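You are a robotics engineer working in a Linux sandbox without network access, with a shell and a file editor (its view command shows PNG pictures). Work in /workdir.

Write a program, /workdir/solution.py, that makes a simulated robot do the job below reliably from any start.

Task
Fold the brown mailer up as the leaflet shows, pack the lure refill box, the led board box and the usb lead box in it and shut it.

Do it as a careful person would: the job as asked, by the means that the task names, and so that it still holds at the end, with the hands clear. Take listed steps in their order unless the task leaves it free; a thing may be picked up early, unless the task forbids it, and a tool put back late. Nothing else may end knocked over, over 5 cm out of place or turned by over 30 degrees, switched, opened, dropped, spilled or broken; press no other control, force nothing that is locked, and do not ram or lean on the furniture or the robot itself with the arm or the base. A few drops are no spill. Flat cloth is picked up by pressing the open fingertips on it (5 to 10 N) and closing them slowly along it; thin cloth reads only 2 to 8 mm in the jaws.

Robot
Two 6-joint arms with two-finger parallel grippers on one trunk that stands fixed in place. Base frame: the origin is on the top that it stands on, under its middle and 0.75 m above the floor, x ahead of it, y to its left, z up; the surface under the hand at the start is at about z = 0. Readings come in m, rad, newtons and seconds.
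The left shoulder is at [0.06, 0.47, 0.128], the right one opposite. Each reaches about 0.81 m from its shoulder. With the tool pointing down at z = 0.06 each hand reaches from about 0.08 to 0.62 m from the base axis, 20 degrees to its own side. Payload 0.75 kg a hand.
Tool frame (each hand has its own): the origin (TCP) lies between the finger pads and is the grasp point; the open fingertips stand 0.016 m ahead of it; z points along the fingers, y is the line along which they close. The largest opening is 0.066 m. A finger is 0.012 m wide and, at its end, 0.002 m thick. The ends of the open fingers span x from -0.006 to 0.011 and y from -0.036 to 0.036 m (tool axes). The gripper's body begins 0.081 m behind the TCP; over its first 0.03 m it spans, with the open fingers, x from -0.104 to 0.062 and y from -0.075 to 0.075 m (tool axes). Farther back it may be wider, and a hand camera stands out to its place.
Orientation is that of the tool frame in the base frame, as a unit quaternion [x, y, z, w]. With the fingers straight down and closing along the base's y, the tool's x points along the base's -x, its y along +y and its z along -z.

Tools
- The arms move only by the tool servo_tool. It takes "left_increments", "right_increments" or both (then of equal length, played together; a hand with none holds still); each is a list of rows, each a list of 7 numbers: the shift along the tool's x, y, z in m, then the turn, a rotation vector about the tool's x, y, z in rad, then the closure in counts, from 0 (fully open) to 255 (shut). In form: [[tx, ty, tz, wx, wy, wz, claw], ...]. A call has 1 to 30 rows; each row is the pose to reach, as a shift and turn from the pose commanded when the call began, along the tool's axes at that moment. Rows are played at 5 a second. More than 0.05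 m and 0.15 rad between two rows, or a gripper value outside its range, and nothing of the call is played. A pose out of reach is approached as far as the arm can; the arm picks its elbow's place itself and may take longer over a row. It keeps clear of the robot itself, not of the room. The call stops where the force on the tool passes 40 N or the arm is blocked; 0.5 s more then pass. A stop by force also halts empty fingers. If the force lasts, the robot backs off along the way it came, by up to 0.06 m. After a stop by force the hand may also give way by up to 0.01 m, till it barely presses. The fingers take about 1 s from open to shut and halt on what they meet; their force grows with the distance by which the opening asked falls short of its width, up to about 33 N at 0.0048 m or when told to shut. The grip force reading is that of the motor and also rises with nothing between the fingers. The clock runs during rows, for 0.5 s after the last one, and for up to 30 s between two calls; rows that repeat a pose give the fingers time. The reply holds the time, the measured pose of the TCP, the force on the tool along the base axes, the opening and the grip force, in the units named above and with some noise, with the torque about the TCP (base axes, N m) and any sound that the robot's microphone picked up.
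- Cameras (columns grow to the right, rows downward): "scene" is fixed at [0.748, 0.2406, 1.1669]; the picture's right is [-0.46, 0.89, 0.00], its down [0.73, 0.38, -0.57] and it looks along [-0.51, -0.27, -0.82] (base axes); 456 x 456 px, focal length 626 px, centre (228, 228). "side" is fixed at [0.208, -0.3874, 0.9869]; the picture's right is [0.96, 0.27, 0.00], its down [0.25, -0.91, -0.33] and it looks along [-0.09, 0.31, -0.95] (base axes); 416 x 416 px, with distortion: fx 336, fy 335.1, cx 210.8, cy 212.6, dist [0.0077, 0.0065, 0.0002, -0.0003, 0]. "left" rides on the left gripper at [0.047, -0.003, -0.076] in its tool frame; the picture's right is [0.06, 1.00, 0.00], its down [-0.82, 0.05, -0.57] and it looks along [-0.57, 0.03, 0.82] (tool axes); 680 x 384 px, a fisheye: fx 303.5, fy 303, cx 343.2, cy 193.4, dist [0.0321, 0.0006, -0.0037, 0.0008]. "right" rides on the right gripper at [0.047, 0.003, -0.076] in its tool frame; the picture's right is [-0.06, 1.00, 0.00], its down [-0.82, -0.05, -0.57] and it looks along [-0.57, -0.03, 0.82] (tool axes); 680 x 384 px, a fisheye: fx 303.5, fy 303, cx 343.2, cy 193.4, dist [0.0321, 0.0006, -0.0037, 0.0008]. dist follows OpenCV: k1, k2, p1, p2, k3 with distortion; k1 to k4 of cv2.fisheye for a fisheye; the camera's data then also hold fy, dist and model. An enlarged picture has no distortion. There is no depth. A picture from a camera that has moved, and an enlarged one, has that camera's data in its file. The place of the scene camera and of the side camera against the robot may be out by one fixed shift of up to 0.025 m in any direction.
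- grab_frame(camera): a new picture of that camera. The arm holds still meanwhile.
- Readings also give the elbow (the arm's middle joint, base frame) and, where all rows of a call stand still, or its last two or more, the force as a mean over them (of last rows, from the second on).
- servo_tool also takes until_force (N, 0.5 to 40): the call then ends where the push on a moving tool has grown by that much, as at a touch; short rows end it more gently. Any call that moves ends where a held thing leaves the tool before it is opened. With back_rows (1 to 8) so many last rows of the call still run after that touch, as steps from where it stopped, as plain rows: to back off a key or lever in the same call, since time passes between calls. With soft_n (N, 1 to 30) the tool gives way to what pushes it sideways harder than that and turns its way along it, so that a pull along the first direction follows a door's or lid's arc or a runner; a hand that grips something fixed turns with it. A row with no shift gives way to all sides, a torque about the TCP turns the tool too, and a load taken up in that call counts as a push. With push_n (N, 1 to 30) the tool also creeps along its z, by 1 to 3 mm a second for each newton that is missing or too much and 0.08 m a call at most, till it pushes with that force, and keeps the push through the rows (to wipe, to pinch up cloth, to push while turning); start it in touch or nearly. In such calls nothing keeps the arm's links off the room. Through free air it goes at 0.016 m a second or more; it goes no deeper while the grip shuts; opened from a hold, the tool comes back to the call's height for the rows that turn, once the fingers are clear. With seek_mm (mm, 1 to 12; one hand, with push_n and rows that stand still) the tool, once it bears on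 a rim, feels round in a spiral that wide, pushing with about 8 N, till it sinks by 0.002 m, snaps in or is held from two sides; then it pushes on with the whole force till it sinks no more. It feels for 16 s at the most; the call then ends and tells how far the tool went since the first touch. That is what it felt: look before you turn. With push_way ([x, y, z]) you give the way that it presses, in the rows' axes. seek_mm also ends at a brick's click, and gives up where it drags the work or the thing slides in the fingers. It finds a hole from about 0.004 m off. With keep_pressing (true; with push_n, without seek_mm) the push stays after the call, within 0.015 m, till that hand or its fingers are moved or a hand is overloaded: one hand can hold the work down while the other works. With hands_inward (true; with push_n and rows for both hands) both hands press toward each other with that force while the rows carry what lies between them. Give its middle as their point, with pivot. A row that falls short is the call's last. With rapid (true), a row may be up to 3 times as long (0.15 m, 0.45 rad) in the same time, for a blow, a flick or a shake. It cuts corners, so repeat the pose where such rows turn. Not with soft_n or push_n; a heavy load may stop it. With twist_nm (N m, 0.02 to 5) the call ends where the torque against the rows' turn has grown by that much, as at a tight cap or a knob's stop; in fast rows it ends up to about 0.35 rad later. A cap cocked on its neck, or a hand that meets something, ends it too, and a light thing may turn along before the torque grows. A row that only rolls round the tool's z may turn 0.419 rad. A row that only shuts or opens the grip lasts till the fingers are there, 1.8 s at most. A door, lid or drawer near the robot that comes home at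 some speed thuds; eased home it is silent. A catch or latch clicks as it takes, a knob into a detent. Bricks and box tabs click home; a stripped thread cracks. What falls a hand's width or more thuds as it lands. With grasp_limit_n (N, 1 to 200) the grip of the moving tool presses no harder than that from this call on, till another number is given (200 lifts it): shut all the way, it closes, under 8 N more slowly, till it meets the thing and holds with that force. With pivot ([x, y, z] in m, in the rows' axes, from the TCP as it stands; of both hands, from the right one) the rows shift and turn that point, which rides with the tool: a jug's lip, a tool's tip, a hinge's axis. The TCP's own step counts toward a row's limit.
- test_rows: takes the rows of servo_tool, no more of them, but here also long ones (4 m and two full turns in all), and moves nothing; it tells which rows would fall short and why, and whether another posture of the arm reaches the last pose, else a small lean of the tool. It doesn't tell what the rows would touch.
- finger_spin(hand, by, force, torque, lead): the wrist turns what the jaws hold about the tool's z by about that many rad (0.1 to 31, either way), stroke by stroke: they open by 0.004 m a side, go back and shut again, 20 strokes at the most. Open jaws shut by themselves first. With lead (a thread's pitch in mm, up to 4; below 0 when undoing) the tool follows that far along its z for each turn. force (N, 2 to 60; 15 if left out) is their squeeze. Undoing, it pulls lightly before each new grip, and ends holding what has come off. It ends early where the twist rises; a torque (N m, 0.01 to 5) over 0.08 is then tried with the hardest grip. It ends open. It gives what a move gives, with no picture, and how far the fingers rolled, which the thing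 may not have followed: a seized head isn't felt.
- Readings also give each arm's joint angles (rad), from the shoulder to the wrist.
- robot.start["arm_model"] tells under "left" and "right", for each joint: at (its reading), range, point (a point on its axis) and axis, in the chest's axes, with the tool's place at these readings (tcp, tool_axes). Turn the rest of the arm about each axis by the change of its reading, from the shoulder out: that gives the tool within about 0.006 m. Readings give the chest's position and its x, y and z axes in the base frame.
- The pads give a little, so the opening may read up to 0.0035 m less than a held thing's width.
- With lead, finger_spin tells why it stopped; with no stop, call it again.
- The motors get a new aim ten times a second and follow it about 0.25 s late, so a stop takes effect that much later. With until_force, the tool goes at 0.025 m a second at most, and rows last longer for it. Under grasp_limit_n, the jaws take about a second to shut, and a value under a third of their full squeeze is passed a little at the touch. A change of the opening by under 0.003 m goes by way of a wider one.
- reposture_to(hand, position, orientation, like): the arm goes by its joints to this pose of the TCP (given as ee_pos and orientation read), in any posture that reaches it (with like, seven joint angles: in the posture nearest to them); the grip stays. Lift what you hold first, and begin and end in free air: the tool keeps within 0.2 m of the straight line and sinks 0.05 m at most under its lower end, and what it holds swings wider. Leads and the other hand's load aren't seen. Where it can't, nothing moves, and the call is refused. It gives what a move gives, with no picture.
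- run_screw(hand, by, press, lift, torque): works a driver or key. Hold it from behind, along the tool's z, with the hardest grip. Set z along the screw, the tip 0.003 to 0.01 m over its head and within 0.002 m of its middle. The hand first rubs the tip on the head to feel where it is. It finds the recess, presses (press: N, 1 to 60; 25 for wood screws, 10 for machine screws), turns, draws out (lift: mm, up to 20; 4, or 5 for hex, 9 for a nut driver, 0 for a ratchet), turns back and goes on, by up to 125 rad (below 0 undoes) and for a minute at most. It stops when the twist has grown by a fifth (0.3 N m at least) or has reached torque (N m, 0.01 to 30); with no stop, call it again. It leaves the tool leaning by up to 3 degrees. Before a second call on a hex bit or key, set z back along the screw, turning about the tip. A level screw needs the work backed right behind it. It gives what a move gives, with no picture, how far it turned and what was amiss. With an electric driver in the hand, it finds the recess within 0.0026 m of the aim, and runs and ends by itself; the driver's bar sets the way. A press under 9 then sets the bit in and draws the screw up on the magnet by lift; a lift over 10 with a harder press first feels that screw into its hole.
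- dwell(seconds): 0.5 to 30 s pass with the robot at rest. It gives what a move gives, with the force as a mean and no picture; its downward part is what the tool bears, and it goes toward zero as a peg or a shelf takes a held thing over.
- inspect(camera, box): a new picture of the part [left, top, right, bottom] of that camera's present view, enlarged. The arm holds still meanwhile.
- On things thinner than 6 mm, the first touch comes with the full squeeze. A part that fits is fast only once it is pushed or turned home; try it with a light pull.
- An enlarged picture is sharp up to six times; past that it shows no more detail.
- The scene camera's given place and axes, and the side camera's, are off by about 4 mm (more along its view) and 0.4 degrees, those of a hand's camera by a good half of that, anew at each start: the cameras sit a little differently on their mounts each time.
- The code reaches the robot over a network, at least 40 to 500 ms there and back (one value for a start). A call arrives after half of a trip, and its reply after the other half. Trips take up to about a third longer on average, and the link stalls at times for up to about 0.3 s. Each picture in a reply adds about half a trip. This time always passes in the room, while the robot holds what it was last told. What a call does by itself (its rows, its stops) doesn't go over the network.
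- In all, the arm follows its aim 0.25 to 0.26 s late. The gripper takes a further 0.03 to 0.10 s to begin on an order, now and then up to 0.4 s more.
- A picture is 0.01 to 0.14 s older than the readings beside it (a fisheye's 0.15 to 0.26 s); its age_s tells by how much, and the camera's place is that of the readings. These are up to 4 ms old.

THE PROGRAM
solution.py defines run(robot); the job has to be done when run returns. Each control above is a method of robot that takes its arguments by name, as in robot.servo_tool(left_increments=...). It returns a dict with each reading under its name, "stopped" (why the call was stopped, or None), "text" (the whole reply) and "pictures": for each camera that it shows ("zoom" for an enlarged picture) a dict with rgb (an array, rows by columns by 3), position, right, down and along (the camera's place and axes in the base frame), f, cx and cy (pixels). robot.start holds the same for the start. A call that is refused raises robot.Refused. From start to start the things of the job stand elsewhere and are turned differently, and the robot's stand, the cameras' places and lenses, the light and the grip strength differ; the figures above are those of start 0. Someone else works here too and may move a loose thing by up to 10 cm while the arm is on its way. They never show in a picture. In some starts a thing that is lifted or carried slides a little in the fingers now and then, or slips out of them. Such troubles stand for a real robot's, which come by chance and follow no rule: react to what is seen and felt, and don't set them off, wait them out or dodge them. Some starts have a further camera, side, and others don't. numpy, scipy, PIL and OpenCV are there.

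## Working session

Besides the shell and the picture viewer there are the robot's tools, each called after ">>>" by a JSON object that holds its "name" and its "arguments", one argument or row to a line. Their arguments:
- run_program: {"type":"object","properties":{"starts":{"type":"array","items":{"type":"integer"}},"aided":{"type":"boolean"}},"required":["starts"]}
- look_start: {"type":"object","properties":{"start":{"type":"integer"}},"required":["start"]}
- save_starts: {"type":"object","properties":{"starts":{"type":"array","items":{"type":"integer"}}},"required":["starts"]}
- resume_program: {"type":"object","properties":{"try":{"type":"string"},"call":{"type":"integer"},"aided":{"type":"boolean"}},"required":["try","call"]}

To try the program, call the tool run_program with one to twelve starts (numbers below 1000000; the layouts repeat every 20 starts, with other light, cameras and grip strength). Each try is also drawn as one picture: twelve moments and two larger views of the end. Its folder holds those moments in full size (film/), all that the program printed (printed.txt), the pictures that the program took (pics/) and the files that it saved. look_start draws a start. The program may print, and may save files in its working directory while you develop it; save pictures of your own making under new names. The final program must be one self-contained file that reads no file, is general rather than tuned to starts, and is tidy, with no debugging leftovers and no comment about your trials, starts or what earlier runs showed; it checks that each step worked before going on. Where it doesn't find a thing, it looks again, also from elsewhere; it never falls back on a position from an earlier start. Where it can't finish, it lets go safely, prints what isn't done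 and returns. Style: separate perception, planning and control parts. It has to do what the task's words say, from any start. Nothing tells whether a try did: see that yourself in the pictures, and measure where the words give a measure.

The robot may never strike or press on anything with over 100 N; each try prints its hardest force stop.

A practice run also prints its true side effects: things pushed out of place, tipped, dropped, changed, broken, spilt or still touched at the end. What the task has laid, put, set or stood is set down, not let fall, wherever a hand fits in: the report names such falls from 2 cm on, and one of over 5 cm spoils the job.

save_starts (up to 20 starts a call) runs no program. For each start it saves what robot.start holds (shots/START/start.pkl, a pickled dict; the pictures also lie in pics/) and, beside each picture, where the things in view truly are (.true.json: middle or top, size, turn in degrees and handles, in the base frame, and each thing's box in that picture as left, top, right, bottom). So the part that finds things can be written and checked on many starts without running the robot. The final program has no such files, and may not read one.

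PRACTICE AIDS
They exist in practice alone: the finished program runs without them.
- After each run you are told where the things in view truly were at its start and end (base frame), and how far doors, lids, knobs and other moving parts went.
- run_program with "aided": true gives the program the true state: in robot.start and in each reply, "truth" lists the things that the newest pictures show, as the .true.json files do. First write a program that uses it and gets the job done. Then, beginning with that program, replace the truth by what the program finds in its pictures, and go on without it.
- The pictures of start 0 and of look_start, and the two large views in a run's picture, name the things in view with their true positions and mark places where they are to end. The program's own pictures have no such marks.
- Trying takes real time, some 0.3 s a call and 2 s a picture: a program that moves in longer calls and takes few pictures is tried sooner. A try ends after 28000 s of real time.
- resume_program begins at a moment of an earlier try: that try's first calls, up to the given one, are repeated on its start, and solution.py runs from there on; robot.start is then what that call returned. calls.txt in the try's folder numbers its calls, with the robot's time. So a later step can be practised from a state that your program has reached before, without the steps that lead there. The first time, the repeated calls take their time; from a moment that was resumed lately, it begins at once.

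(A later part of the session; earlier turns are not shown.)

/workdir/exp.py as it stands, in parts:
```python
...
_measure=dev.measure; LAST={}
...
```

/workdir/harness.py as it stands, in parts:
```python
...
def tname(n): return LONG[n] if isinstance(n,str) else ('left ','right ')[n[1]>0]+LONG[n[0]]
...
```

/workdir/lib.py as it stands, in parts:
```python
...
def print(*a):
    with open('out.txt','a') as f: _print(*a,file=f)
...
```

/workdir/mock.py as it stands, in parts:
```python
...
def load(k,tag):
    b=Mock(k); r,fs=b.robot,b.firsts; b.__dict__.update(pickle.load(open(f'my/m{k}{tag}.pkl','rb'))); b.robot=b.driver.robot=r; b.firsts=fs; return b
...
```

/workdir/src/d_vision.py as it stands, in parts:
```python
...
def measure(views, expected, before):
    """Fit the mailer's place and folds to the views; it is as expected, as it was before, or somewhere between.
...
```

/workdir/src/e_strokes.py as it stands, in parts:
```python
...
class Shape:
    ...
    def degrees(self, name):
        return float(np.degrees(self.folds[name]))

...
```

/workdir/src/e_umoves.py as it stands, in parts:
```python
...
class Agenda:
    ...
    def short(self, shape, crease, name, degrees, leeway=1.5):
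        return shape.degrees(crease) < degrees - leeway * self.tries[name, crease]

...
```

```bash
cd /workdir; cat src/e_umoves.py src/b_mailer.py exp.py
```

```text
# ---- What is to be done next, by the leaflet's order ----

EARS = [(ear, s) for ear in ("back ear", "front ear") for s in SIDES]
WINGS = [("wing", s) for s in SIDES]
Move = namedtuple("Move", "name crease step")


def front_holds(shape, places, course):
    return pinches(shape, "front", places, course, range(-48, 49, 12))


def rocking(shape, s, degrees):
    """The course on which a hand that holds the front wall tilts the mailer, so that a finger can go in under side s."""
    return [("rock", shape.rocked(s, degrees), NO_FORCE), ("down", shape, NO_FORCE)]


PRIES = [Pry(2, 6.5, 2, 12, 15), Pry(1, 6.5, 2, 14, 17), Pry(2, 5, 1.5, 10, 15), Pry(3, 7.5, 3, 7.5, 15)]


def lifting_front(shape, tries):
    """The fingers keep off the front wall's notch."""
    start = shape.degrees("front")
    lean, grip = (45, 25) if start > 32 else (52, 16)
    pry = PRIES[tries % len(PRIES)] if start < 6 else Pry(0, grip, 0, grip, 15)
    return (Shoving if start < 6 else Step)(scissors(shape, "front", (-62, -30, 30, 62), lean, pry))


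def overfolding_front(shape, tries):
    return Step(cracks(shape, "front", (-45, 0, 45), min(158 + 4 * tries, 164)))


def lifting_back(shape, tries, s):
    """Raise back wall and lid together by a wing's far corner, where the back wall's crease is the first to give."""
    level = shape.but({"tipped": 0})
    lifted = level.but({"back": max(shape.degrees("back") + 8, 24)})
    holds = then_straddle(front_holds(shape, (-60, -30, 30, 60), rocking(level, s, 12)), level, 18)
    holds.costs += np.abs(holds.ways.along + s * 60) / 150
    angle = max(86, lifted.degrees("back") + 10)
    return Step(pushes(level, "back", angle, ["lid", *WINGS], {0: (72, s * 90)}, (46, 52), 3, lifted, push=11), holds)


def overfolding_back(shape, tries, s):
    """The fingers take the lid by a wing and then move onto the back wall, so that the lid's own crease holds."""
    spots = {65: (72, s * 95), 110: (22, s * 62), 138: (-9, s * 55)}
    holds = presses(shape, (-158, -146, 146, 158), [0], 14, (20, 30, 40), opening=60)
    holds.costs += np.abs(holds.ways.x - s * 100) / 500
    return Step(pushes(shape, "back", min(154 + 3 * tries, 160), ["lid", *WINGS], spots, (38, 48, 58, 68), 10, push=12), holds)


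def folding_ear(shape, tries, name):
    """Fold an ear so far that it rests square; one that stands out would bar the side wall's way."""
    ear, s = name
    if ear == "front ear":
        strokes = clasps(shape, name, min(165 + 4 * tries, 172), 36, FRONT_Y - 30, (60, 75, 90, 105), 1)
    else:
        spots = {0: (40, -s * (BACK_Y + 30)), 120: (42, -s * (BACK_Y + 24))}
        strokes = pushes(shape, name, min(163 + 4 * tries, 171), [name], spots, (44, 51, 58), 1, follows=(0.3, 0.45, 0.6), gives=12)
    holds = presses(shape, -s * vec(0, 45, 125, 150), (-20, 0, 20), 19, opening=52)
    holds.costs += np.abs(holds.ways.x) / 250
    return Step(strokes, holds)


def righting_back(shape, tries, s):
    """The side wall's top strip can only cap the ears of walls that stand upright."""
    strokes = pushes(shape, "back", 98, ["lid", *WINGS], {0: (72, s * 95)}, (20, 38, 56), rest=84)
    return Step(strokes, presses(shape, (-120, -45, 45, 120), [-20], 16))


def rolling(shape, tries, s):
    """The front wall is held upright meanwhile, or its ear would prop up the top strip."""
    inner, places = ("inner", s), s * vec(30, 45, 60)
    course = [("down", shape.but({"front": 90}), -8 * Z)]
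    if shape.at(inner, PANELS[inner].length, 0)[2] > 32:
        return Step(rolls(shape, s), front_holds(shape, places, course))
    lifted = shape.but({("outer", s): 14, ("top", s): 6, inner: 6})
    return Step(rolls(shape, s, lifted), front_holds(shape, places, rocking(shape, s, 11 if is_rolled(shape, -s) else 8.5) + course))


def seating(shape, tries, s):
    """Press the rolled wall's tabs into their slots, with the fingertips across its top."""
    strokes = presses(shape, [s * 88], (-8, -16), 18 + 3 * tries, (0, 12, 24), level=WALL + CARD, opening=44, leg="fold")
    strokes.costs += np.where(np.abs(strokes.tools[:, 0, 1, 1]) > 0.99, 0, np.inf)
    return Step(strokes)


def folding_wing(shape, tries, s):
    holds = front_holds(shape, (-60, -46, 46, 60), [("down", shape.but({"front": 90}), -8 * Z)])
    return Step(clasps(shape, ("wing", s), min(160 + 5 * tries, 170), 40, LID_Y + 50, (0, 15, 30, 45), 10), holds)


def folding_tuck(shape, tries):
    """The flap is folded only so far that it springs back against the front wall, which keeps the lid shut."""
    angle = 90 + 10 * tries
    course = [("fold", led, NO_FORCE) for led in shape.toward({"tuck": angle}, 7)[1:]]
    course += [("back", led, NO_FORCE) for led in shape.but({"tuck": angle}).toward({"tuck": settled(angle)}, 4)[1:]]
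    holds = presses(shape, (-89, 89), (0, 18), 14, (36, 48, 60), level=WALL + CARD)
    return Step(pinches(shape, "tuck", (-40, 0, 40), course, range(-60, 61, 15)), holds)


def closing(shape, tries):
    return Step(closes(shape, min(5 * tries, 10)), backstops(shape) if lid_angle(shape) < TUCKED else None)


def packing(shape, parcel, level, place, chains, room):
    """The most comfortable way to lift the box at this place, that place (which may be turned about), and the step to stow it."""
    trial = stows(shape, parcel, level, GRASPS)
    strokes = picks(parcel, GRASPS[[trial.sound(i) for i in range(len(GRASPS))]])
    options = [(pick, turned) for turned in (place, place @ planar(0, 0, np.pi))
               for chain in chains.values() for pick in Step.playable(strokes, chain, turned)]
    for pick, turned in sorted(options, key=lambda option: option[0].cost):
        chain = chains[pick.side]
        if room.arm_gap(chain, chain.joints(pose(p=35 * Z) @ turned @ strokes.tools[pick.index]), OPEN).min() > 0:
            return pick, turned, Stowing(stows(shape, parcel, level, strokes.ways[[pick.index]]), pick.side, place)
    raise Trouble(f"the {parcel.name} is out of reach")


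def bend(shape, s):
    return shape.degrees(("top", s)) + shape.degrees(("inner", s))


def is_rolled(shape, s):
    return shape.degrees(("outer", s)) > 80 and bend(shape, s) > 165


class Agenda:
    """Tells which moves are due for a shape. A crease that has been tried is let off with a little less each time."""

    def __init__(self):
        self.tries, self.clicked = Counter(), set()

    def note(self, move, sounds):
        """Take note of a move that has been made, and of what was heard meanwhile."""
        self.tries[move.name] += 1
        if move.name[0] == "roll":
            self.tries["seat", ("top", move.crease[1])] = 0
        if move.name[0] in ("roll", "seat") and "click" in sounds:
            self.clicked.add(move.crease[1])

    def short(self, shape, crease, name, degrees, leeway=1.5):
        return shape.degrees(crease) < degrees - leeway * self.tries[name, crease]

    def move(self, name, crease, step, *more):
        return Move((name, crease), crease, lambda shape: step(shape, self.tries[name, crease], *more))

    def walls(self, shape):
        """The moves of which one is due for the four walls to stand; none when they do."""
        short, move = functools.partial(self.short, shape), self.move
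        if all(shape.degrees(ear) < 45 for ear in EARS):
            if shape.degrees("back") < 3 and short("front", "lift", 58):
                return [move("lift", "front", lifting_front)]
            if shape.degrees("back") < 3 and short("front", "overfold", 90, 7):
                return [move("overfold", "front", overfolding_front)]
            if shape.degrees("back") < 20 or shape.folds.get("tipped"):
                return [move("lift", "back", lifting_back, s) for s in SIDES]
            if short("back", "overfold", 90, 7):
                return [move("overfold", "back", overfolding_back, s) for s in SIDES]
        open_sides = [s for s in SIDES if not is_rolled(shape, s)]
        for s in set(SIDES) - set(open_sides) - self.clicked:
            if self.tries["seat", ("top", s)] < 2:
                return [move("seat", ("top", s), seating, s)]
        loose = [ear for ear in EARS if ear[1] in open_sides and short(ear, "fold", 81)]
        if loose:
            return [move("fold", ear, folding_ear, ear) for ear in loose if ear[0] == "back ear" or ("back ear", ear[1]) not in loose]
        if len(open_sides) == 2 and short("back", "right", 83, 3):
            return [move("right", "back", righting_back, s) for s in SIDES]
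        return [move("roll", ("inner", s), rolling, s) for s in open_sides]

    def lid(self, shape):
        """The moves of which one is due for the lid to be shut with wings and flap inside; none when it is."""
        if lid_angle(shape) >= 86:
            return []
        if lid_angle(shape) < 35:
            loose = [wing for wing in WINGS if self.short(shape, wing, "fold", 88)]
            if loose:
                return [self.move("fold", wing, folding_wing, wing[1]) for wing in loose]
            if self.short(shape, "tuck", "fold", 30):
                return [self.move("fold", "tuck", folding_tuck)]
        return [self.move("close", "lid", closing)]


# ======================================================================================
# The mailer: a tree of stiff panels joined by creases
# ======================================================================================
# Mailer frame: origin under the middle of the floor, x to the right, y toward the lid.

CARD = 3.0
FRONT_Y, BACK_Y, LID_Y, TUCK_Y, TUCK_END = -56.5, 56.5, 119.5, 229.1, 285.4
OUTER_X, TOP_X, INNER_X, INNER_END = 93.3, 156.5, 163.2, 223.7
EAR_X, EAR_END, WING_X, WING_END = 90.0, 142.0, 82.0, 135.8
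WALL = 63.0
SIDES = (-1, 1)


class Panel(Polygon):
    """A convex piece of card, given where it lies in the flat blank."""

    def __init__(self, parent, hinge, outward, outline):
        super().__init__(outline)
        self.parent = parent
        self.hinge = vec(*hinge, CARD / 2)
        self.outward = vec(*outward, 0)
        self.axis = np.cross(self.outward, Z)
        self.length = np.max((self.outline - hinge) @ outward)


def make_panels():
    def both_x(half):
        return half + [(-x, y) for x, y in half[::-1]]

    def both_y(half):
        return half + [(x, -y) for x, y in half[::-1]]

    panels = {
        "floor": Panel(None, (0, 0), (0, 1), both_x([(OUTER_X, FRONT_Y), (OUTER_X, BACK_Y)])),
        "front": Panel("floor", (0, FRONT_Y), (0, -1), both_x([(EAR_X, FRONT_Y), (EAR_X, FRONT_Y - WALL)])),
        "back": Panel("floor", (0, BACK_Y), (0, 1), both_x([(EAR_X, BACK_Y), (EAR_X, LID_Y)])),
        "lid": Panel("back", (0, LID_Y), (0, 1), both_x([(WING_X, LID_Y), (WING_X, TUCK_Y)])),
        "tuck": Panel("lid", (0, TUCK_Y), (0, 1), both_x(
            [(77.2, TUCK_Y), (77.2, 263.5), (75.5, 272), (70.7, 279), (63.5, 283.7), (55, TUCK_END)])),
    }
    ear = [(EAR_X, 60.3), (138, 60.3), (EAR_END, 64), (EAR_END, 101.5), (117.5, 115.5), (EAR_X, 117.3)]
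    wing = [(WING_X, 122), (90, 123), (98, 126.5), (109, 134), (118, 143), (127, 154), (WING_END, 168),
            (WING_END, 203), (WING_X, 221.5)]
    for s in SIDES:
        def add(name, parent, x, outline):
            panels[name, s] = Panel(parent, (s * x, 0), (s, 0), [(s * u, v) for u, v in outline])

        add("front ear", "front", EAR_X, [(x, -y) for x, y in ear])
        add("back ear", "back", EAR_X, ear)
        add("wing", "lid", WING_X, wing)
        add("outer", "floor", OUTER_X, both_y([(OUTER_X, 57.5), (TOP_X, 57.5)]))
        add("top", ("outer", s), TOP_X, both_y([(TOP_X, 53.7), (INNER_X, 53.7)]))
        add("inner", ("top", s), INNER_X, both_y([(INNER_X, 53.7), (INNER_END, 50.7)]))
    return panels


PANELS = make_panels()
NAMES = list(PANELS)
CREASES = NAMES[1:]


class Mailer:
    """Where the mailer stands and how far each crease is folded.

    While its back wall is only a little up, it may have tipped over onto that wall; folds["tipped"] tells so.
    """

    def __init__(self, place, folds=None):
        self.place = place
        self.folds = dict(folds or dict.fromkeys(CREASES, 0.0))

    def folded(self, changes):
        return Mailer(self.place, {**self.folds, **changes})

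    def moved(self, place):
        return Mailer(place, self.folds)

    def offset(self, other):
        """About how far the other stands from this one, at the floor's corners."""
        step = difference(self.place, other.place)
        return np.linalg.norm(step[:3]) + 100 * np.linalg.norm(step[3:])

    def frames(self):
        """For each panel, the motion from the flat blank to where it is now."""
        frames = {"floor": self.place}
        if self.folds.get("tipped"):
            frames["floor"] = self.place @ about(PANELS["back"].hinge, PANELS["back"].axis, -self.folds["back"])
        for name in CREASES:
            panel = PANELS[name]
            frames[name] = frames[panel.parent] @ about(panel.hinge, panel.axis, self.folds[name])
        return frames
from harness import *
def notes(c): w=c.strokes.ways; return c.side[0].upper()+':'+','.join(f'{n[:3]}={w[n][c.index]:g}' for n in w.dtype.names)
def _gs(v):
    d=dict(v.__dict__); d['rgb']=d['rgb'].astype(np.uint8)
    for k in('light','brown','green'): d.pop(k,None)
    return d
def _ss(v,d):
    v.__dict__.update(d); v.rgb=v.rgb.astype(np.float32); s=cv2.GaussianBlur(v.rgb,(0,0),0.8)+8
    v.light=np.log(s.mean(2)); v.brown=np.log(s[...,0]/s[...,2]); v.green=np.log(s[...,1]/np.sqrt(s[...,0]*s[...,2]))
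View.__getstate__=_gs; View.__setstate__=_ss
def _gr(r): d=dict(r.__dict__); d.pop('fields',None); return d
Room.__getstate__=_gr
_measure=dev.measure; LAST={}
def spy_measure(V,m,s0):
    s=_measure(V,m,s0); LAST.update(V=V,m=m,s0=s0,s=s); return s
dev.measure=spy_measure
def believed(m): return ' '.join(f'{short(tname(c))}={np.degrees(a):.0f}' for c,a in m.folds.items() if a and c!='tipped')+' TIPPED'*bool(m.folds.get('tipped'))
class Dev(Job):
    loud={'clamp','latch','fold','finish','grip','rock','down','raise','lead','shift'}; snaps=False; current=('',); split=('close',)
    def report(b,tag,m0,creases=()):
        tr=b.robot.truth; n=b.robot.n; s=LAST['s']
        pickle.dump((LAST['V'],LAST['m'],LAST['s0'],s.mailer,dict(tr)),open(f'o{n}.pkl','wb'))
        bad=[f"{short(tname(c))}={np.degrees(s.mailer.folds[c]):.0f}/{tr[tname(c)]['now']:.0f}" for c in CREASES if tr.get(tname(c),{}).get('n',0)>n-len(LAST['V']) and abs(np.degrees(s.mailer.folds[c])-tr[tname(c)]['now'])>4]
        log(f'  [{n}] {tag} sh{s.share:.2f} mv',xyt(inverse(m0.place)@s.mailer.place),*(['BAD',*bad] if bad else []),*[f'{short(tname(c))}~{d:.0f}' for c,d in s.doubts.items() if d>12 or c in creases])
    def observe(b,*names):
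        m=b.mailer
        try: Job.observe(b,*names)
        finally: b.report('seen',m,names)
    def glance(b,src,*names):
        m=b.mailer; s=Job.glance(b,src,*names); b.report('glance'+'' if s else 'NO',m,names); return s
    def prepare(b,moves):
        t=time.process_time(); mv,p=Job.prepare(b,moves); b.current=mv.name
        log(' plan',mv.name,round(p.cost,2),*[notes(c) for c in p[1:] if c],f'{time.process_time()-t:.0f}s'); return mv,p
    def slide(b,grip,places):
        log(' slide',notes(grip),xyt(places[0]),'->',xyt(places[-1]),len(places)); Job.slide(b,grip,places)
    def travel(b,goals,*a):
        r=Job.travel(b,goals,*a)
        if not r: log('  no travel',list(goals),a)
        return r
    def play(b,c,*legs,**o):
        n=b.robot.n
        if b.current[0] in b.split and legs==('fold',):
            ks=c.keys(b.mailer.place,'fold')
            for i in range(0,len(ks)-2,2):
                if not b.driver.follow(c.side,ks[i:i+2],9): log('   split stopped'); return False
                show(b,c.side,f'part{i}'); b.snap()
            r=b.driver.follow(c.side,ks[i+2:],9,**o)
        else: r=Job.play(b,c,*legs,**o)
        if b.robot.n==n: return r
        if not r or set(legs)&b.loud: show(b,c.side,'+'.join(legs)+('' if r else ' STOPPED'))
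        if b.snaps and b.snaps&set(legs): b.snap()
        if {'clamp','latch','ease'}&set(legs): b.robot.grab_frame(camera=OTHER[c.side]); log('    g',b.robot.moved.get(c.side+'_gripper_force'),b.robot.angles())
        return r
    def snap(b,cam='scene'):
        v=b.shoot(cam,apply(b.mailer.place,[(x,y,z) for x in(-150,150) for y in(-80,80) for z in (0,120)])); cv2.imwrite(f'f{b.robot.n}.png',v.rgb[:,:,::-1].astype(np.uint8)); log('    snap',b.robot.n,b.robot.angles())
    def carry_out(b,moves):
        mv=Job.carry_out(b,moves); b.done=getattr(b,'done',[])+[mv.name]; mark(b,believed(b.mailer))
        if b.done.count(mv.name)>=b.patience.get(mv.name,b.patience.get(mv.name[0],4)): b.stuck=mv.name
        return mv
    patience={('lift','front'):6,'roll':2}; stuck=None
    def work_off(b,due):
        def d(shape):
            m=due(shape)
            if any(x.name==b.stuck for x in m): raise Trouble('dev: stuck')
            return m
        return Job.work_off(b,d)
    def search(b,views,finder,what):
        def f(V):
            t=time.process_time(); r=finder(V); log('  find',what,len(V),round(r.score,2),xyt(r.place),f'{time.process_time()-t:.0f}s'); return r
        return Job.search(b,views,f,what)
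    def tp(b,parcel):
        t=b.robot.truth.get(parcel.name); return t and (vec(*t['centre'])*1000).round(1).tolist()+[round(t['yaw']),'age',b.robot.n-t['n']]
    def locate(b,parcel,near):
        n=b.robot.n; r=Job.locate(b,parcel,near); log('  locate',parcel.name,xyt(r),r[2,3].round(1),'calls',b.robot.n-n,'true',b.tp(parcel)); return r
    def fetch(b,parcel,pick,planned):
        r=Job.fetch(b,parcel,pick,planned); log(f'  [{b.robot.n}] fetch',notes(pick),None if r is None else xyt(r),'op',round(b.arms[pick.side].opening,1),'true',b.tp(parcel)); return r
    def set_down(b,side,down,opened):
        b.driver.follow(side, down, 8, hold=1); show(b,side,'down'); b.snap()
        b.arms[side].loaded = False
        b.driver.follow(side, opened, 14); b.snap()
    def key(b): return '/workdir/my/cal/%s.pkl'%'_'.join(f'{v:.0f}' for v in b.firsts['scene'].read_pose[:3,3])
    def store(b): pickle.dump((b.calibration,b.room,b.mailer,{s:(a.bias,a.friction) for s,a in b.arms.items()}),open(b.key(),'wb'))
    def survey(b):
        if not os.path.exists(b.key()): Job.survey(b); return b.store()
        for side,arm in b.arms.items(): b.driver.swing(side,[np.append(arm.q[0],RAISED[1:])],OPEN)
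        b.calibration,b.room,b.mailer,S=pickle.load(open(b.key(),'rb')); b.seen=b.mailer
        for s,a in b.arms.items(): a.chain=Chain(s,b.calibration.errors[s]); a.bias,a.friction=S[s]
    def calibrate(b):
        r=Job.calibrate(b); log('  calibrated',r,xyt(b.mailer.place),[b.calibration.count(s) for s in b.calibration.errors]); return r
def resume(robot,run,n): return begin(robot,run,n,Dev)
def guarded(f):
    def run(robot):
        try: f(robot)
        except Exception: log(traceback.format_exc()[-1200:])
    return run

def attempt(f,*a):
    try: f(*a); return True
    except KeyError: raise
    except Exception as e: log('FAILED',repr(e) if isinstance(e,Trouble) else traceback.format_exc()[-900:])
def bare_tuck(shape,tries):
    st=_ft(shape,tries); return Step(st.strokes,presses(shape,(-150,-125,125,150),(-20,0),16,opening=52))
_ft=dev.folding_tuck
def only_walls(b): return lambda sh:[m for m in b.agenda.walls(sh) if m.name[0] in('lift','overfold')]
def late(b,parcels=PARCELS):
    b.snaps={'fold'}
    for p in parcels:
        attempt(b.pack,p); mark(b,p.name)
    for _ in range(4):
        if attempt(b.work_off,b.agenda.lid) or not b.stuck or b.stuck[0]=='close': break
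        b.agenda.tries[b.stuck]=100; b.stuck=None
    b.observe(); b.snap(); b.robot.dwell(seconds=10); b.snap(); mark(b,'END '+believed(b.mailer))
```

```bash
cd /workdir; cat > my/vt.py <<'EOF'
import sys; sys.path.insert(0,'/workdir')
from exp import *
import glob,re
fs=[]
for a in sys.argv[1:]:
    r,_,ns=a.partition(':'); d=glob.glob(f'/workdir/runs/{r}*')[0]
    fs+=[f'{d}/o{n}.pkl' for n in ns.split(',')] if ns else sorted(glob.glob(d+'/o*.pkl'),key=lambda f:int(re.findall(r'o(\d+)\.pkl',f)[0]))
for f in fs:
    V,m,s0,res,tr=pickle.load(open(f,'rb')); n=int(re.findall(r'o(\d+)\.pkl',f)[0])
    def bad(mm): return ' '.join(f"{short(tname(c))}={np.degrees(mm.folds[c]):.0f}/{tr[tname(c)]['now']:.0f}" for c in CREASES if tr.get(tname(c),{}).get('n',0)>n-len(V) and abs(np.degrees(mm.folds[c])-tr[tname(c)]['now'])>5)
    t=time.process_time(); s=_measure(V,m,s0) if False else dev.measure(V,m,s0)
    b0,b1=bad(res),bad(s.mailer)
    if b0 or b1 or s.share<.8 or os.environ.get('A'): print(f[14:].replace('.pkl',''),len(V),f'{time.process_time()-t:.1f}s sh{s.share:.2f} | was',b0,'| now',b1,'|',*[short(tname(c)) for c,d in s.doubts.items() if d>80],flush=True)
EOF
A=1 timeout 250 python3 my/vt.py 048_start8:104,108,121,132,145,177,210,229 043_start8:203,208,224,311,354,370; W=200 ./lg 048 8 | grep -v "glance sh" | cut -c1-200 | sed -n 1,110p
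```

```text
048_start8/o104 3 3.3s sh0.84 | was LBE=22/-24 RBE=56/-22 | now LBE=22/-24 RBE=56/-22 | LBE
048_start8/o108 2 0.4s sh0.58 | was LBE=21/-24 RBE=55/-22 | now LBE=21/-24 RBE=55/-22 | BW LBE RBE
048_start8/o121 3 3.5s sh0.74 | was LBE=78/-24 RBE=38/-22 | now LBE=77/-24 RBE=38/-22 | LBE RBE RIW
048_start8/o132 5 5.8s sh0.78 | was LBE=98/-24 RBE=107/-22 | now LBE=98/-24 RBE=106/-22 | BW LBE RBE
048_start8/o145 3 3.2s sh0.85 | was RBE=97/-22 | now RBE=97/-22 | RBE
048_start8/o177 1 0.2s sh0.53 | was RBE=99/-22 | now RBE=99/-22 | RBE
048_start8/o210 3 0.5s sh0.48 | was BW=87/72 LBE=91/-31 LWT=61/80 LIW=121/99 | now BW=87/72 LBE=91/-31 LWT=61/80 LIW=121/99 | L TF LLW RBE RLW
048_start8/o229 8 1.4s sh0.60 | was BW=88/72 LBE=91/-31 LWT=58/80 RBE=34/-21 | now BW=88/72 LBE=91/-31 LWT=59/80 RBE=34/-21 | L TF LLW RBE RLW
043_start8/o203 3 0.2s sh0.82 | was LFE=104/2 RBE=0/-16 | now LFE=104/2 RBE=0/-16 |
043_start8/o208 3 0.8s sh0.89 | was  | now  |
043_start8/o224 3 3.1s sh0.73 | was LFE=84/16 | now LFE=22/16 | LBE RBE
043_start8/o311 3 1.4s sh0.86 | was  | now  |
043_start8/o354 3 0.5s sh0.52 | was FW=77/88 BW=80/72 RBE=94/87 RLW=24/70 ROW=-13/52 RWT=83/30 RIW=39/61 | now FW=77/88 BW=81/72 RBE=93/87 RLW=22/70 ROW=-8/52 RWT=81/30 RIW=37/61 | FW TF LLW RFE ROW
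043_start8/o370 7 3.9s sh0.84 | was RLW=-21/70 RWT=41/30 | now RWT=41/30 RIW=50/61 |
== cal call 2 t=4 cpu=0 |  | [206, -16, 2] -109 t0
 plan ('lift', 'front') 0.12 R:alo=62,asi=0,fli=1 1s
[8] grip r tip [-59.6 -81.8   0.7] err [ 4.  -6.1 -1.3] F [-8. -8. 22.] op 59.8
[9] raise r tip [-58.2 -79.8   1.9] err [ 5.4 -4.2 -1.3] F [-8. -6. 12.] op 59.6
[10] fold r tip [-58.1 -58.2  19.3] err [  5.2   6.4 -10.4] F [12. -3. 19.] op 45.6
==  call 13 t=30 cpu=2 |  | [223, -20, 2] -109 t0
 plan ('lift', 'front') 0.2 R:alo=62,asi=0,fli=1 0s
[18] grip r tip [-59.5 -78.6   0.3] err [ 4.  -3.1 -2.1] F [-10.  -7.  25.] op 59.5
[19] raise r tip [-58.8 -77.7   2.1] err [ 4.8 -2.2 -1.6] F [-10.  -5.  14.] op 59.1
[20] fold r tip [-58.5 -64.6  26.1] err [ 4.9 -0.5 -3.9] F [13. -6. 23.] op 59.0
== FW=20 call 23 t=55 cpu=3 | FW=21 | [236, -26, 2] -110 t0
 plan ('lift', 'front') 0.02 R:alo=30,asi=0,fli=1 0s
[28] grip r tip [-28.4 -77.3   1.3] err [ 3.2  6.6 -1.7] F [-10.  -1.  13.] op 48.1
[29] fold r tip [-27.5 -66.5  19.5] err [ 4.   6.5 -6.8] F [10. -3. 20.] op 42.5
   TEXT 30 ['stopped in row 2 (right hand): the force on the tool passed its limit at 40 N (the readings are from after the stop); the commanded pose is now the measured one']
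[30] back+open+leave STOPPED r tip [-28.4 -70.5  26. ] err [0. 0. 0.] F [ 4.  0. 10.] op 50.5
== FW=46 call 33 t=71 cpu=3 | FW=47 | [242, -27, 2] -110 t0
 plan ('lift', 'front') 0.0 R:alo=-30,asi=0,fli=1 0s
   anchor 34 right [ -1.48  -2.74 -18.83]
[39] grip r tip [ 31.3 -68.3   1.9] err [ 3.1  5.9 -1.1] F [-8. -1. 11.] op 26.0
[40] fold r tip [ 31.9 -56.    3.2] err [ 3.4  0.  -1.7] F [15. -7. 28.] op 2.2
== FW=66 call 43 t=92 cpu=4 | FW=67 | [246, -26, 2] -111 t0
 plan ('overfold', 'front') 0.0 R:alo=-45,asi=0,fli=1 0s
[47] set+grip r tip [ 45.6 -55.9   1.2] err [ 2.2  0.5 -1.8] F [-3. -5. 26.] op 65.5
[48] fold r tip [ 46.  -33.4   6.7] err [ 2.5 -2.5 -0.6] F [ 8. -8. 23.] op 15.3
== FW=80 call 52 t=122 cpu=4 | FW=80 | [258, -29, 2] -110 t0
 plan ('overfold', 'front') 0.0 R:alo=-45,asi=0,fli=1 0s
[56] set+grip r tip [ 45.8 -45.9   1.1] err [ 2.4 -1.1 -1.9] F [-5. -6. 25.] op 64.3
[57] fold r tip [ 45.3 -26.7   9.5] err [ 1.9 -6.1  1.5] F [  9. -10.  24.] op 20.0
== FW=88 LFE=-10 call 61 t=150 cpu=5 | FW=88 LFE=-10 RFE=-10 | [265, -29, 2] -111 t0
 plan ('lift', 'back') 0.9 R:azi=45,lea=52,rol=315,fol=0,ris=0 L:alo=-60,asi=12,fli=-1 0s
   anchor 62 left [0.  0.1 0.3]
   TEXT 63 ['left hand out of reach, approached as far as the arm can: row 15 (row 15: the arm would meet the other arm; short by 0.076 m and 0.105 rad)']
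   TEXT 64 ['left hand out of reach, approached as far as the arm can: row 1 (row 1: the arm would meet the other arm; short by 0.008 m and 0.017 rad)']
  no travel ['left', 'right'] ((25,),)
   TEXT 66 ["left hand out of reach, approached as far as the arm can: row 8 (row 8: the arm can't take that pose from this posture; short by 0.049 m and 0.105 rad)"]
  no travel ['left', 'right'] ()
   anchor 70 left [-0.8  -0.67 -0.26]
[78] set+grip l tip [ 59.9 -59.2  41. ] err [-1.7 -1.1 -3.8] F [-5. -4. -0.] op 1.8
[79] rock l tip [ 48.5 -55.6  98. ] err [-2.4  2.4 -8.6] F [ 5.  4. -0.] op 1.8
[81] down l tip [ 61.8 -63.5  41.1] err [ 0.2 -5.2 -3.7] F [-9. -8.  3.] op 1.9
[82] shift l tip [ 64.3 -35.3   4.1] err [ 2.6 -6.6 -0.5] F [ 7.  2. 25.] op 66.1
[83] fold r tip [ 95.2  43.3 135.6] err [  3.  -25.5   0.3] F [-4.  5.  0.] op 0.4
== FW=90 BW=43 LFE=-10 RFE=-11 call 89 t=220 cpu=8 | BW=43 FW=88 LFE=-10 RFE=-10 | [255, -15, 2] -108 t0
 plan ('overfold', 'back') 1.44 R:azi=45,lea=58,rol=90,fol=0,ris=0 L:x=-158,y=0,azi=180,lea=40,rol=0 1s
[95] set+grip l tip [-160.     0.4    3.4] err [-0.6  0.3 -2.3] F [ 5.  6. 25.] op 59.7
[98] fold r tip [53.3  7.4 36.5] err [-0.5 -4.   7.1] F [-1.  7. 26.] op 0.4
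== FW=82 BW=90 LFE=-8 LBE=22 RFE=-10 RBE=56 call 104 t=264 cpu=13 | BW=90 FW=88? LBE=-24 LFE=-10 RBE=-22 RFE=-10? | [252, -14, 2] -109 t0
 plan ('fold', ('back ear', 1)) 1.75 R:azi=300,lea=44,rol=0,fol=0.3,ris=20 L:x=-150,y=0,azi=180,lea=16,rol=0 1s
  [108] NO sh0.59 mv [ 0.6 -0.1 -0.1] BAD LBE=21/-24 RBE=55/-22 BW~90 LBE~90 RBE~90
[114] set+grip l tip [-152.3   -1.     2.4] err [-0.7 -1.  -1.8] F [ 7. 10. 24.] op 51.9
[116] fold r tip [50.5 42.2 26.8] err [-1.3  1.1 -1.2] F [ 5. -0. -0.] op 0.4
  [121] NO sh0.74 mv [-1.5 -1.6  0.3] BAD LBE=78/-24 RBE=38/-22 LBE~90 RBE~90 RIW~90
  [132] seen sh0.78 mv [-1.  -3.6  0.1] BAD LBE=98/-24 RBE=107/-22 BW~90 LBE~90 RBE~90
== FW=83 BW=88 LFE=-10 LBE=97 RFE=-9 RBE=106 call 132 t=348 cpu=53 | BW=88 FW=83 LBE=-24? LFE=-10? RBE=-22 RFE=-10 | [251, -12, 2] -108 t0
 plan ('fold', ('front ear', -1)) 0.69 L:asi=90,swi=0,fli=-1 R:x=150,y=-20,azi=60,lea=0,rol=0 0s
[138] set+grip r tip [153.  -17.9   1.6] err [ 2.   0.5 -1.4] F [-9. -0. 30.] op 51.5
[140] fold l tip [-53.3 -55.7  31.4] err [ 0.8 -0.1 -0.5] F [-4. -3.  1.] op 10.4
== FW=87 BW=88 LBE=97 RFE=-10 RBE=97 call 145 t=385 cpu=57 | BW=88? FW=88 LBE=-24? LFE=2 RBE=-22 RFE=-11 | [254, -16, 2] -110 t0
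 plan ('fold', ('front ear', -1)) 0.69 L:asi=90,swi=0,fli=-1 R:x=150,y=-20,azi=90,lea=0,rol=180 0s
  no travel ['right', 'left'] ((25,),)
[153] set+grip r tip [150.7 -22.4   1.7] err [ 0.7 -0.7 -1.3] F [-3. -5. 33.] op 51.3
[155] fold l tip [-55.1 -49.5  34.5] err [-1.6  5.1  2.9] F [-7. -0.  1.] op 8.5
== FW=77 BW=88 LFE=96 LBE=97 LLW=5 RFE=-10 RBE=97 call 160 t=426 cpu=67 | BW=88? FW=77 LBE=-24? LFE=95 RBE=-22 RFE=-12 | [261, -22, 2] -113 t0
 plan ('fold', ('front ear', 1)) 1.55 R:asi=105,swi=28,fli=1 L:x=-150,y=-20,azi=180,lea=16,rol=0 0s
[166] set+grip l tip [-152.6  -22.5    2.4] err [-0.9 -2.4 -1.8] F [ 3.  6. 26.] op 52.1
[169] fold r tip [ 54.1 -56.8  30.9] err [-0.1  1.7 -0.4] F [ 7.  1. -0.] op 10.6
== FW=81 BW=88 LFE=96 LBE=99 LLW=5 RFE=95 RBE=99 call 174 t=462 cpu=68 | BW=88? FW=82 LBE=-24 LFE=95 RBE=-22? RFE=94 | [261, -21, 2] -112 t0
 slide L:alo=-40,asi=0,fli=1 [ 258.7  -26.9 -112.5] -> [338.7  13.1  97.5] 16
  [177] NO sh0.48 mv [-1.3 -0.8 -0.1] BAD LLW=5/1 RBE=99/-22 BW~90 RBE~90
[182] set+grip l tip [ 39.4 -59.6  48.1] err [1.  3.2 4.1] F [-3. -2.  1.] op 2.4
 plan ('roll', ('inner', -1)) 0.35 R:alo=-12,asi=0,fli=-1 L:alo=-60,asi=-12,fli=-1 5s
[193] set+grip l tip [ 60.7 -63.5  45.1] err [-0.9 -1.4  1.3] F [ 4.  3. -0.] op 2.4
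[194] rock l tip [ 69.5 -62.4  63.7] err [ 1.9 -0.5 -7. ] F [-5. -4. -1.] op 2.4
[196] down l tip [ 62.5 -57.4  44.6] err [ 0.9 -0.9  0.5] F [-5. -4.  9.] op 2.4
[197] raise r tip [-111.1  -15.8   77. ] err [-2.9 -2.   0.3] F [-5.  4.  3.] op 55.1
[198] fold r tip [-79.8 -18.5  57.6] err [-2.1 -4.5  8.6] F [-8.  6. 10.] op 40.8
[201] finish r tip [-82.3 -14.5  19.7] err [-0.3 -0.9  1.3] F [-3.  5.  2.] op 36.7
    snap 202 | BW=74 FW=90 LBE=-36 LFE=90 LIW=51 LOW=89 LWT=98 RBE=-21? RFE=94 | [343, 12, 3] 96 t1
[203] clamp r tip [-88.7 -14.7  15.6] err [ 1.1 -0.9  0.1] F [ 5. -5.  3.] op 8.4
   HEARD 205 {'heard': 'click, click'}
   TEXT 205 ['heard: click, click']
[205] latch r tip [-91.2 -15.2  14.7] err [-1.2 -1.6 -0.8] F [ 5. -4.  7.] op 8.6
  [210] NO sh0.48 mv [-1.   0.1 -0.4] BAD BW=87/72 LBE=91/-31 LWT=61/80 LIW=121/99 L~90 TF~90 LFE~14 LBE~14 LLW~90 LIW~8 RBE~90 RLW~90
  [229] seen sh0.58 mv [-0.2  1.9 -0.6] BAD BW=88/72 LBE=91/-31 LWT=58/80 RBE=34/-21 L~90 TF~90 LLW~90 LIW~4 RBE~90 RLW~90
10, in run
dev.Trouble: the mailer cannot be made out
```

```bash
cd /workdir; sed -n 1,330p src/e_strokes.py
```

```text
# ---- Strokes: what a hand does to the mailer, laid out in the mailer's own frame ----

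TUCKED, SHOVE = 66, 14


class Shape:
    """The mailer folded in some way, in its own frame."""

    def __init__(self, folds, place=np.eye(4)):
        self.folds, self.place = folds, place
        self.frames = Mailer(place, folds).frames()

    def degrees(self, name):
        return float(np.degrees(self.folds[name]))

    def but(self, changes):
        """The same with some creases at other angles, given in degrees."""
        return Shape({**self.folds, **{name: rad(angle) for name, angle in changes.items()}}, self.place)

    def rocked(self, s, degrees):
        """The same tilted so that side s goes up, with its lowest point just off the table."""
        tilt = pose(turn(-s * rad(degrees) * Y))
        return Shape(self.folds, pose(p=(5 - apply(tilt, card_points(self.frames))[:, 2].min()) * Z) @ tilt)

    def toward(self, changes, count):
        """The shapes on the way from this one to those changes."""
        return [self.but({name: (1 - share) * self.degrees(name) + share * angle for name, angle in changes.items()})
                for share in np.linspace(0, 1, count)]

    def at(self, name, reach, along, depth=0.0):
        """Points given from a panel's hinge: toward its end, along the hinge, and off its middle plane (inward)."""
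        panel = PANELS[name]
        return apply(self.frames[name], panel.hinge + scaled(reach, panel.outward) + scaled(along, panel.axis) + scaled(depth, Z))

    def way(self, name, direction):
        return self.frames[name][:3, :3] @ direction

    def cloud(self):
        """Points on the card and their panels; of what lies flat only a few, sunk out of the fingertips' way."""
        points = card_points(self.frames)
        raised = points[:, 2] > 6
        return (np.vstack([points[raised], points[~raised][::40] - 9 * Z]),
                np.append(CARD_PANELS[raised], CARD_PANELS[~raised][::40]))

    def behind(self, names, R, reach, along, opening=0.0, finger=0, gap=0.0):
        """Where a fingertip is when it just touches the first panel's outer face there, or its flank any of the panels."""
        normal, spot = self.way(names[0], Z), self.at(names[0], reach, along, -CARD / 2)
        rim = np.vstack([apply(self.frames[name], EDGES.point[EDGES.panel == NAMES.index(name)] - CARD / 2 * Z) for name in names])
        local = ((rim - spot[..., None, :]) @ R + finger_end(opening, finger)[..., None, :]).astype(np.float32)
        depth = tip_extent(R, normal)
        for normals, offsets in list(zip(PIECE_NORMALS, piece_offsets(opening)))[:len(FINGERS):2]:
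            slope = (normal @ R @ normals.T).astype(np.float32).T[..., None] + 1e-9
            passes = (offsets.astype(np.float32)[:, None, None] - np.moveaxis(local @ normals.T.astype(np.float32), -1, 0)) / slope
            enters, leaves = np.where(slope < 0, passes, -np.inf).max(0), np.where(slope > 0, passes, np.inf).min(0)
            depth = np.maximum(depth, np.where(enters < leaves, leaves, 0).max(-1))
        return spot - scaled(depth + gap, normal)


Phase = namedtuple("Phase", "leg shape opening force squeeze touching")


class Strokes:
    """Many ways to do one thing: the phases are common to all, the tool's poses differ."""

    MARGINS = vec(*[2] * len(FINGERS), *[8] * len(PALM))

    def __init__(self, touches, ways, costs, grip=(200, 200), wait=0):
        """grip limits the jaws' force as they take hold, and afterward; wait is how many seconds the crease is held."""
        self.touches, self.ways, self.costs = np.array([name in touches for name in NAMES]), ways, costs
        self.grip, self.wait = grip, wait
        self.phases, self.poses, self.verdicts = [], [], {}

    def add(self, leg, shape, R, point, opening, finger=0, force=NO_FORCE, squeeze=0.0, touching=True):
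        """A phase with the end of one finger's pad (finger -1 or 1, 0 for between both) at the point."""
        self.poses.append(stack_poses(R, point - (R @ finger_end(opening, finger)[..., None])[..., 0]))
        self.phases.append(Phase(leg, shape, opening, force, squeeze, touching))

    def tools(self):
        return np.stack(self.poses, 1)

    def openings(self):
        return vec(*(phase.opening for phase in self.phases))

    def above_table(self):
        lows = np.min([hand_lows(tools, phase.opening) for tools, phase in zip(self.poses, self.phases)], 0)
        return (lows[:, :len(FINGERS)].min(1) > -2.5) & (lows[:, len(FINGERS):].min(1) > 8)

    def clears(self, index, cloud=None):
        """Whether the hand keeps off all card but what its fingers are to touch; while it holds, off the card in the cloud."""
        for i, (tool, phase) in list(enumerate(zip(self.tools[index], self.phases)))[::-1]:
            points, panels = cloud if cloud and i >= self.holding[0] else phase.shape.cloud
            gaps = hand_distances(tool, phase.opening, points)
            if phase.touching:
                gaps[:len(FINGERS), self.touches[panels]] = np.inf
            if (gaps.min(1) < self.MARGINS).any():
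                return False
        return True

    def sound(self, index):
        if index not in self.verdicts:
            self.verdicts[index] = self.above_table[index] and self.clears(index)
        return self.verdicts[index]

    def swept(self, count=None):
        """The card in all shapes that it takes during the first so many phases."""
        clouds = [shape.cloud for shape in {id(phase.shape): phase.shape for phase in self.phases[:count]}.values()]
        points, panels = (np.concatenate(part) for part in zip(*clouds))
        kept = np.unique(np.round(points / 7) @ vec(1, 1e3, 1e6), return_index=True)[1]
        return points[kept], panels[kept]

    def holding(self):
        """The phase in which a holding hand stays while the other works."""
        return [max(i for i, phase in enumerate(self.phases) if phase.leg in ("grip", "down", "shift"))]

    def shape_after(self, leg):
        return [phase.shape for phase in self.phases if phase.leg == leg][-1]

    def keys(self, index, place, *legs):
        return [Key(place @ tool, phase.opening, place[:3, :3] @ phase.force, phase.squeeze)
                for tool, phase in zip(self.tools[index], self.phases) if phase.leg in legs]


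def combinations(**options):
    """All combinations of the options, as a record array."""
    return np.rec.fromarrays([grid.ravel() for grid in np.meshgrid(*options.values())], names=list(options))


def finger_end(opening, finger):
    return vec(TIP_X, 0, TIP) + scaled(finger * opening / 2, Y)


def leaning(outward, out, aside, flip):
    """Tools that close along `outward` and lean that way by `out` and along the crease by `aside` degrees."""
    out, aside = rad(out), rad(aside)
    up = scaled(np.cos(aside), scaled(np.cos(out), Z) + scaled(np.sin(out), outward)) + scaled(np.sin(aside), np.cross(outward, Z))
    closing = scaled(flip, scaled(np.cos(out), outward) - scaled(np.sin(out), Z))
    return np.stack([np.cross(up, closing), closing, -up], -1)


def pointing(azimuth, lean, roll):
    """Tools whose hand leans toward the azimuth; all in degrees."""
    return spin(2, rad(azimuth)) @ spin(1, rad(lean)) @ spin(2, rad(roll)) @ np.diag([-1.0, 1, -1])


def tip_extent(R, direction):
    """How far the shut fingers' end stands out from its middle in a direction."""
    return np.abs(direction @ R) @ vec(6, 2.3, 0)


def settled(degrees):
    """About where a crease comes to rest after being folded so far."""
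    return max(0.62 * degrees - 8, 0)


def stand_on(strokes, shape, R, anvil, opening, height, press):
    """The phases in which the inner fingertip comes straight down on the card from a height."""
    inner = -strokes.ways.flip
    strokes.add("hover", shape, R, anvil + height * Z, opening, inner)
    strokes.add("near", shape, R, anvil + 4 * Z, opening, inner)
    strokes.add("set", shape, R, anvil, opening, inner, press / 5)
    strokes.add("set", shape, R, anvil, opening, inner, press)


def feel_for_edge(strokes, shape, outward, R, anvil, opening, press):
    """The same for flat card: the outer fingertip slides over the table till it shoves the card's edge along."""
    ways = strokes.ways
    steep, edge = leaning(outward, 9, ways.aside, ways.flip), anvil + (opening + SHOVE) * outward - CARD * Z
    for leg, beyond, height, force in (("hover", 12, 16, 0), ("near", 12, 4, 0), ("set", 12, 0, 3), ("set", 0, 0, 3), ("set", -SHOVE, 0, 3)):
        strokes.add(leg, shape, steep, edge + beyond * outward + height * Z, opening, ways.flip, -force * Z)
    strokes.add("set", shape, R, anvil, opening, -ways.flip, press / 3)
    strokes.add("set", shape, R, anvil, opening, -ways.flip, press)


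def on_card(panel, ways, reach):
    """Where a fingertip stands on the flat card, so far from a panel's hinge."""
    return panel.hinge + scaled(ways.along, panel.axis) + reach * panel.outward + scaled(CARD / 2 + 6 * np.abs(np.sin(rad(ways.aside))), Z)


Pry = namedtuple("Pry", "tilt first_grip eased grip press")


def scissors(shape, name, places, lean, pry):
    """One fingertip stands on a panel's crease while the other grips its end; then the hand rolls over.

    A flat panel is taken gently, and never gripped so hard that the inner finger would slide on the card.
    A panel that already stands steeply slides up the finger as the jaws shut, till it is pinched.
    """
    panel, start, press = PANELS[name], shape.degrees(name), -pry.press * Z
    length, flat, steep = panel.length, start < 6, start > 32
    seat = 3.5 if flat else max(length * np.cos(rad(start)) - 59.5, -0.8)
    after = shape.but({name: settled(lean + (78 if steep else start))})

    def span(lead):
        return max(length * (np.cos(rad(lead)) - 0.15 * np.sin(rad(lead)) * (not flat)) - seat, 2)

    def add(leg, angle):
        lead = start + (90 - start) * steep * angle / lean
        turned, rolled = shape.but({name: lead + angle}), turn(panel.axis * rad(angle)) @ R
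        point = anvil + (2.3 + seat * flat) * np.sin(rad(angle)) * Z
        strokes.add(leg, turned, rolled, point, span(lead), inner, press, 12)
        return turned, rolled, point, span(lead)

    ways = combinations(along=places, aside=(-32, -16, 0, 16, 32), flip=(-1, 1))
    strokes = Strokes([name, panel.parent], ways, np.abs(ways.aside) / 40, grip=(pry.first_grip, pry.grip))
    R, inner = leaning(panel.outward, pry.tilt, ways.aside, ways.flip), -ways.flip
    anvil = on_card(panel, ways, seat - SHOVE * flat)
    if flat:
        feel_for_edge(strokes, shape, panel.outward, R, anvil, span(0), press)
        for angle in np.zeros(4):
            add("grip", angle)
        for angle in np.linspace(0, pry.eased, 4)[1:]:
            add("raise", angle)
        for angle in (pry.eased, pry.eased, 8, 12, 17, 24):
            add("fold", angle)
    else:
        stand_on(strokes, shape, R, anvil, min(span(start) + 22, 65), 14 + length * np.sin(rad(start)), press)
        add("grip", 0)
        add("fold", lean / 3)
    add("fold", lean * 2 / 3)
    turned, R, point, opening = add("fold", lean)
    strokes.add("open", turned, R, point, opening, inner, press / 3)
    strokes.add("open", turned, R, point, OPEN, inner, press / 3)
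    strokes.add("leave", after, R, point + 3 * Z, OPEN, inner)
    strokes.add("leave", after, R, point + 10 * Z - (50 if steep else 25) * R[..., 2], OPEN, inner)
    return strokes


def cracks(shape, name, places, angle):
    """Like a nutcracker: one fingertip stands well inside a raised wall, the other presses the wall down toward it."""
    panel, start, press, lean = PANELS[name], shape.degrees(name), -15 * Z, 32
    inside = min(58 - panel.length * np.cos(rad(start)), 44)
    ways = combinations(along=places, aside=(-32, -16, 0, 16, 32), flip=(-1, 1))
    strokes = Strokes([name, panel.parent], ways, np.abs(ways.aside) / 40, wait=10)
    after = shape.but({name: settled(angle) + 2})

    def span(wall, hand):
        wall, between = rad(wall), rad(wall - hand)
        at_tip = (inside * np.sin(wall) + CARD / 2) / np.sin(between)
        at_end = inside * np.cos(rad(hand)) + panel.length * (np.cos(between) - 0.14 * np.sin(between))
        return min(max(at_tip, at_end), 65)

    def add(leg, shape, hand, opening, **more):
        strokes.add(leg, shape, leaning(panel.outward, -hand, ways.aside, ways.flip), anvil, opening, -ways.flip, **more)

    anvil = on_card(panel, ways, -inside)
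    stand_on(strokes, shape, leaning(panel.outward, 0, ways.aside, ways.flip), anvil, 65, 77, press)
    for wall, hand in ((max(start, 85), lean / 2), (100, lean), (125, lean), (angle, lean)):
        add("fold", shape.but({name: wall}), hand, span(wall, hand), force=press, squeeze=3.0 * (wall > 100))
    add("open", shape.but({name: 125}), lean, span(125, lean), force=press / 2)
    add("open", after, lean, 65, force=press / 4)
    add("leave", after, 10, 65, force=press / 8)
    anvil = anvil + 75 * Z
    add("leave", after, 10, 65)
    return strokes


def pinches(shape, name, places, course, asides=range(-45, 46, 15)):
    """Pinch a panel's end and lead it through a course of legs, shapes and forces."""
    panel, depth, wide = PANELS[name], 20, 26.0
    ways = combinations(along=places, aside=asides, flip=(-1, 1))
    strokes = Strokes([name], ways, np.abs(ways.aside) / 60)
    held, reach = leaning(panel.outward, 90, ways.aside, ways.flip), panel.length - depth
    R, spot = shape.way(name, held), shape.at(name, reach, ways.along)
    strokes.add("hover", shape, R, spot - scaled(depth - 2 + 26 / np.cos(rad(ways.aside)), R[..., 2]), wide, touching=False)
    strokes.add("near", shape, R, spot, wide)
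    for leg, led, force in [("grip", shape, NO_FORCE), *course]:
        R, spot = led.way(name, held), led.at(name, reach, ways.along)
        strokes.add(leg, led, R, spot, CARD, force=force, squeeze=9)
    strokes.add("open", led, R, spot, wide + 10)
    strokes.add("leave", led, R, spot - 45 * R[..., 2], wide + 10)
    return strokes


def then_straddle(strokes, shape, push):
    """Go on from pinches of the front wall: the outer finger stays against it, and the inner comes down on the floor."""
    del strokes.phases[-2:], strokes.poses[-2:]
    ways = strokes.ways
    R, anvil = leaning(-Y, 0, ways.aside, ways.flip), on_card(PANELS["front"], ways, -61)
    for leg, ahead, height, share in (("shift", 4, 40, 0), ("shift", 1, 8, 0), ("shift", 0, 0, 0.3), ("shift", 0, 0, 1),
                                      ("leave", 3, 5, 0), ("leave", 14, 40, 0), ("leave", 14, 80, 0)):
        strokes.add(leg, shape, R, anvil - ahead * Y - scaled(height / -R[:, 2, 2], R[..., 2]), OPEN, -ways.flip, -share * push * Z)
    return strokes


def slip_under(strokes, shape, R, tip, aside):
    """The phases in which the shut fingers come down beside flat card, and go in under it once it is rocked up."""
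    strokes.add("hover", shape, R, tip + 1.25 * aside + 20 * Z, 0, touching=False)
    strokes.add("near", shape, R, tip + aside, 0, touching=False)


def pushes(shape, crease, angle, names, spots, leans, wait=0, lifted=None, follows=(0, 0.25, 0.5), gives=0, rest=None, push=0):
    """Fold a crease to an angle by pushing on the first of the named panels from behind with the shut fingers.

    spots gives the fingertips' place on the panel (reach, along) for angles of the crease.
    Where the panel lies flat, lifted is the shape in which it rests on the fingers at first.
    The hand turns along with the panel by one of the shares in follows; the panel's parent gives by some degrees.
    Over the last stretch the arm adds a push of so many newtons.
    """
    first, name, parent = lifted or shape, names[0], PANELS[crease].parent
    start, hinge = first.degrees(crease), shape.way(crease, PANELS[crease].axis)
    way, after = first.toward({crease: angle}, 8), shape.but({crease: rest or max(settled(angle - 6), start)})
    if gives:
        way = [pushed.but({parent: shape.degrees(parent) + gives * np.cos(pushed.folds[crease])}) for pushed in way]
        after = after.but({parent: min(shape.degrees(parent), 76)})
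    ways = combinations(azimuth=range(0, 360, 15), lean=leans, roll=range(0, 360, 45), follow=follows, rise=(0, 20)[:1 + bool(gives)])

    def turned(pushed):
        share = (pushed.degrees(crease) - start) / (angle - start)
        follow = Rotation.from_rotvec(scaled(ways.follow * share * rad(angle - start), hinge)).as_matrix()
        return follow @ pointing(ways.azimuth, ways.lean - ways.rise * max(share, 0) ** 2, ways.roll)

    def spot(pushed):
        return [np.interp(pushed.degrees(crease), list(spots), part) for part in zip(*spots.values())]

    fingers = np.array([turned(pushed)[..., 2] for pushed in way])
    facing = np.array([z @ pushed.way(name, Z) for z, pushed in zip(fingers, way)])
    outward = np.sign(spot(first)[1]) * shape.way(name, PANELS[name].axis)
    from_side = fingers[0] @ outward < -0.45 if len(names) > 1 else True
    apt = from_side & (facing.min(0) > (-0.45 if len(names) > 1 else -0.3)) & (facing[-1] > -0.25) & (fingers.max(0)[:, 2] < -0.2)
    ways, facing = ways[apt], facing[[0, -1]][:, apt]
    strokes = Strokes([*names, crease], ways, ways.lean / 200 + ways.follow / 4 + 0.5 * ramp(facing, 0.2, -0.45).sum(0), wait=wait)

    def tips(pushed, gap=0.0):
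```

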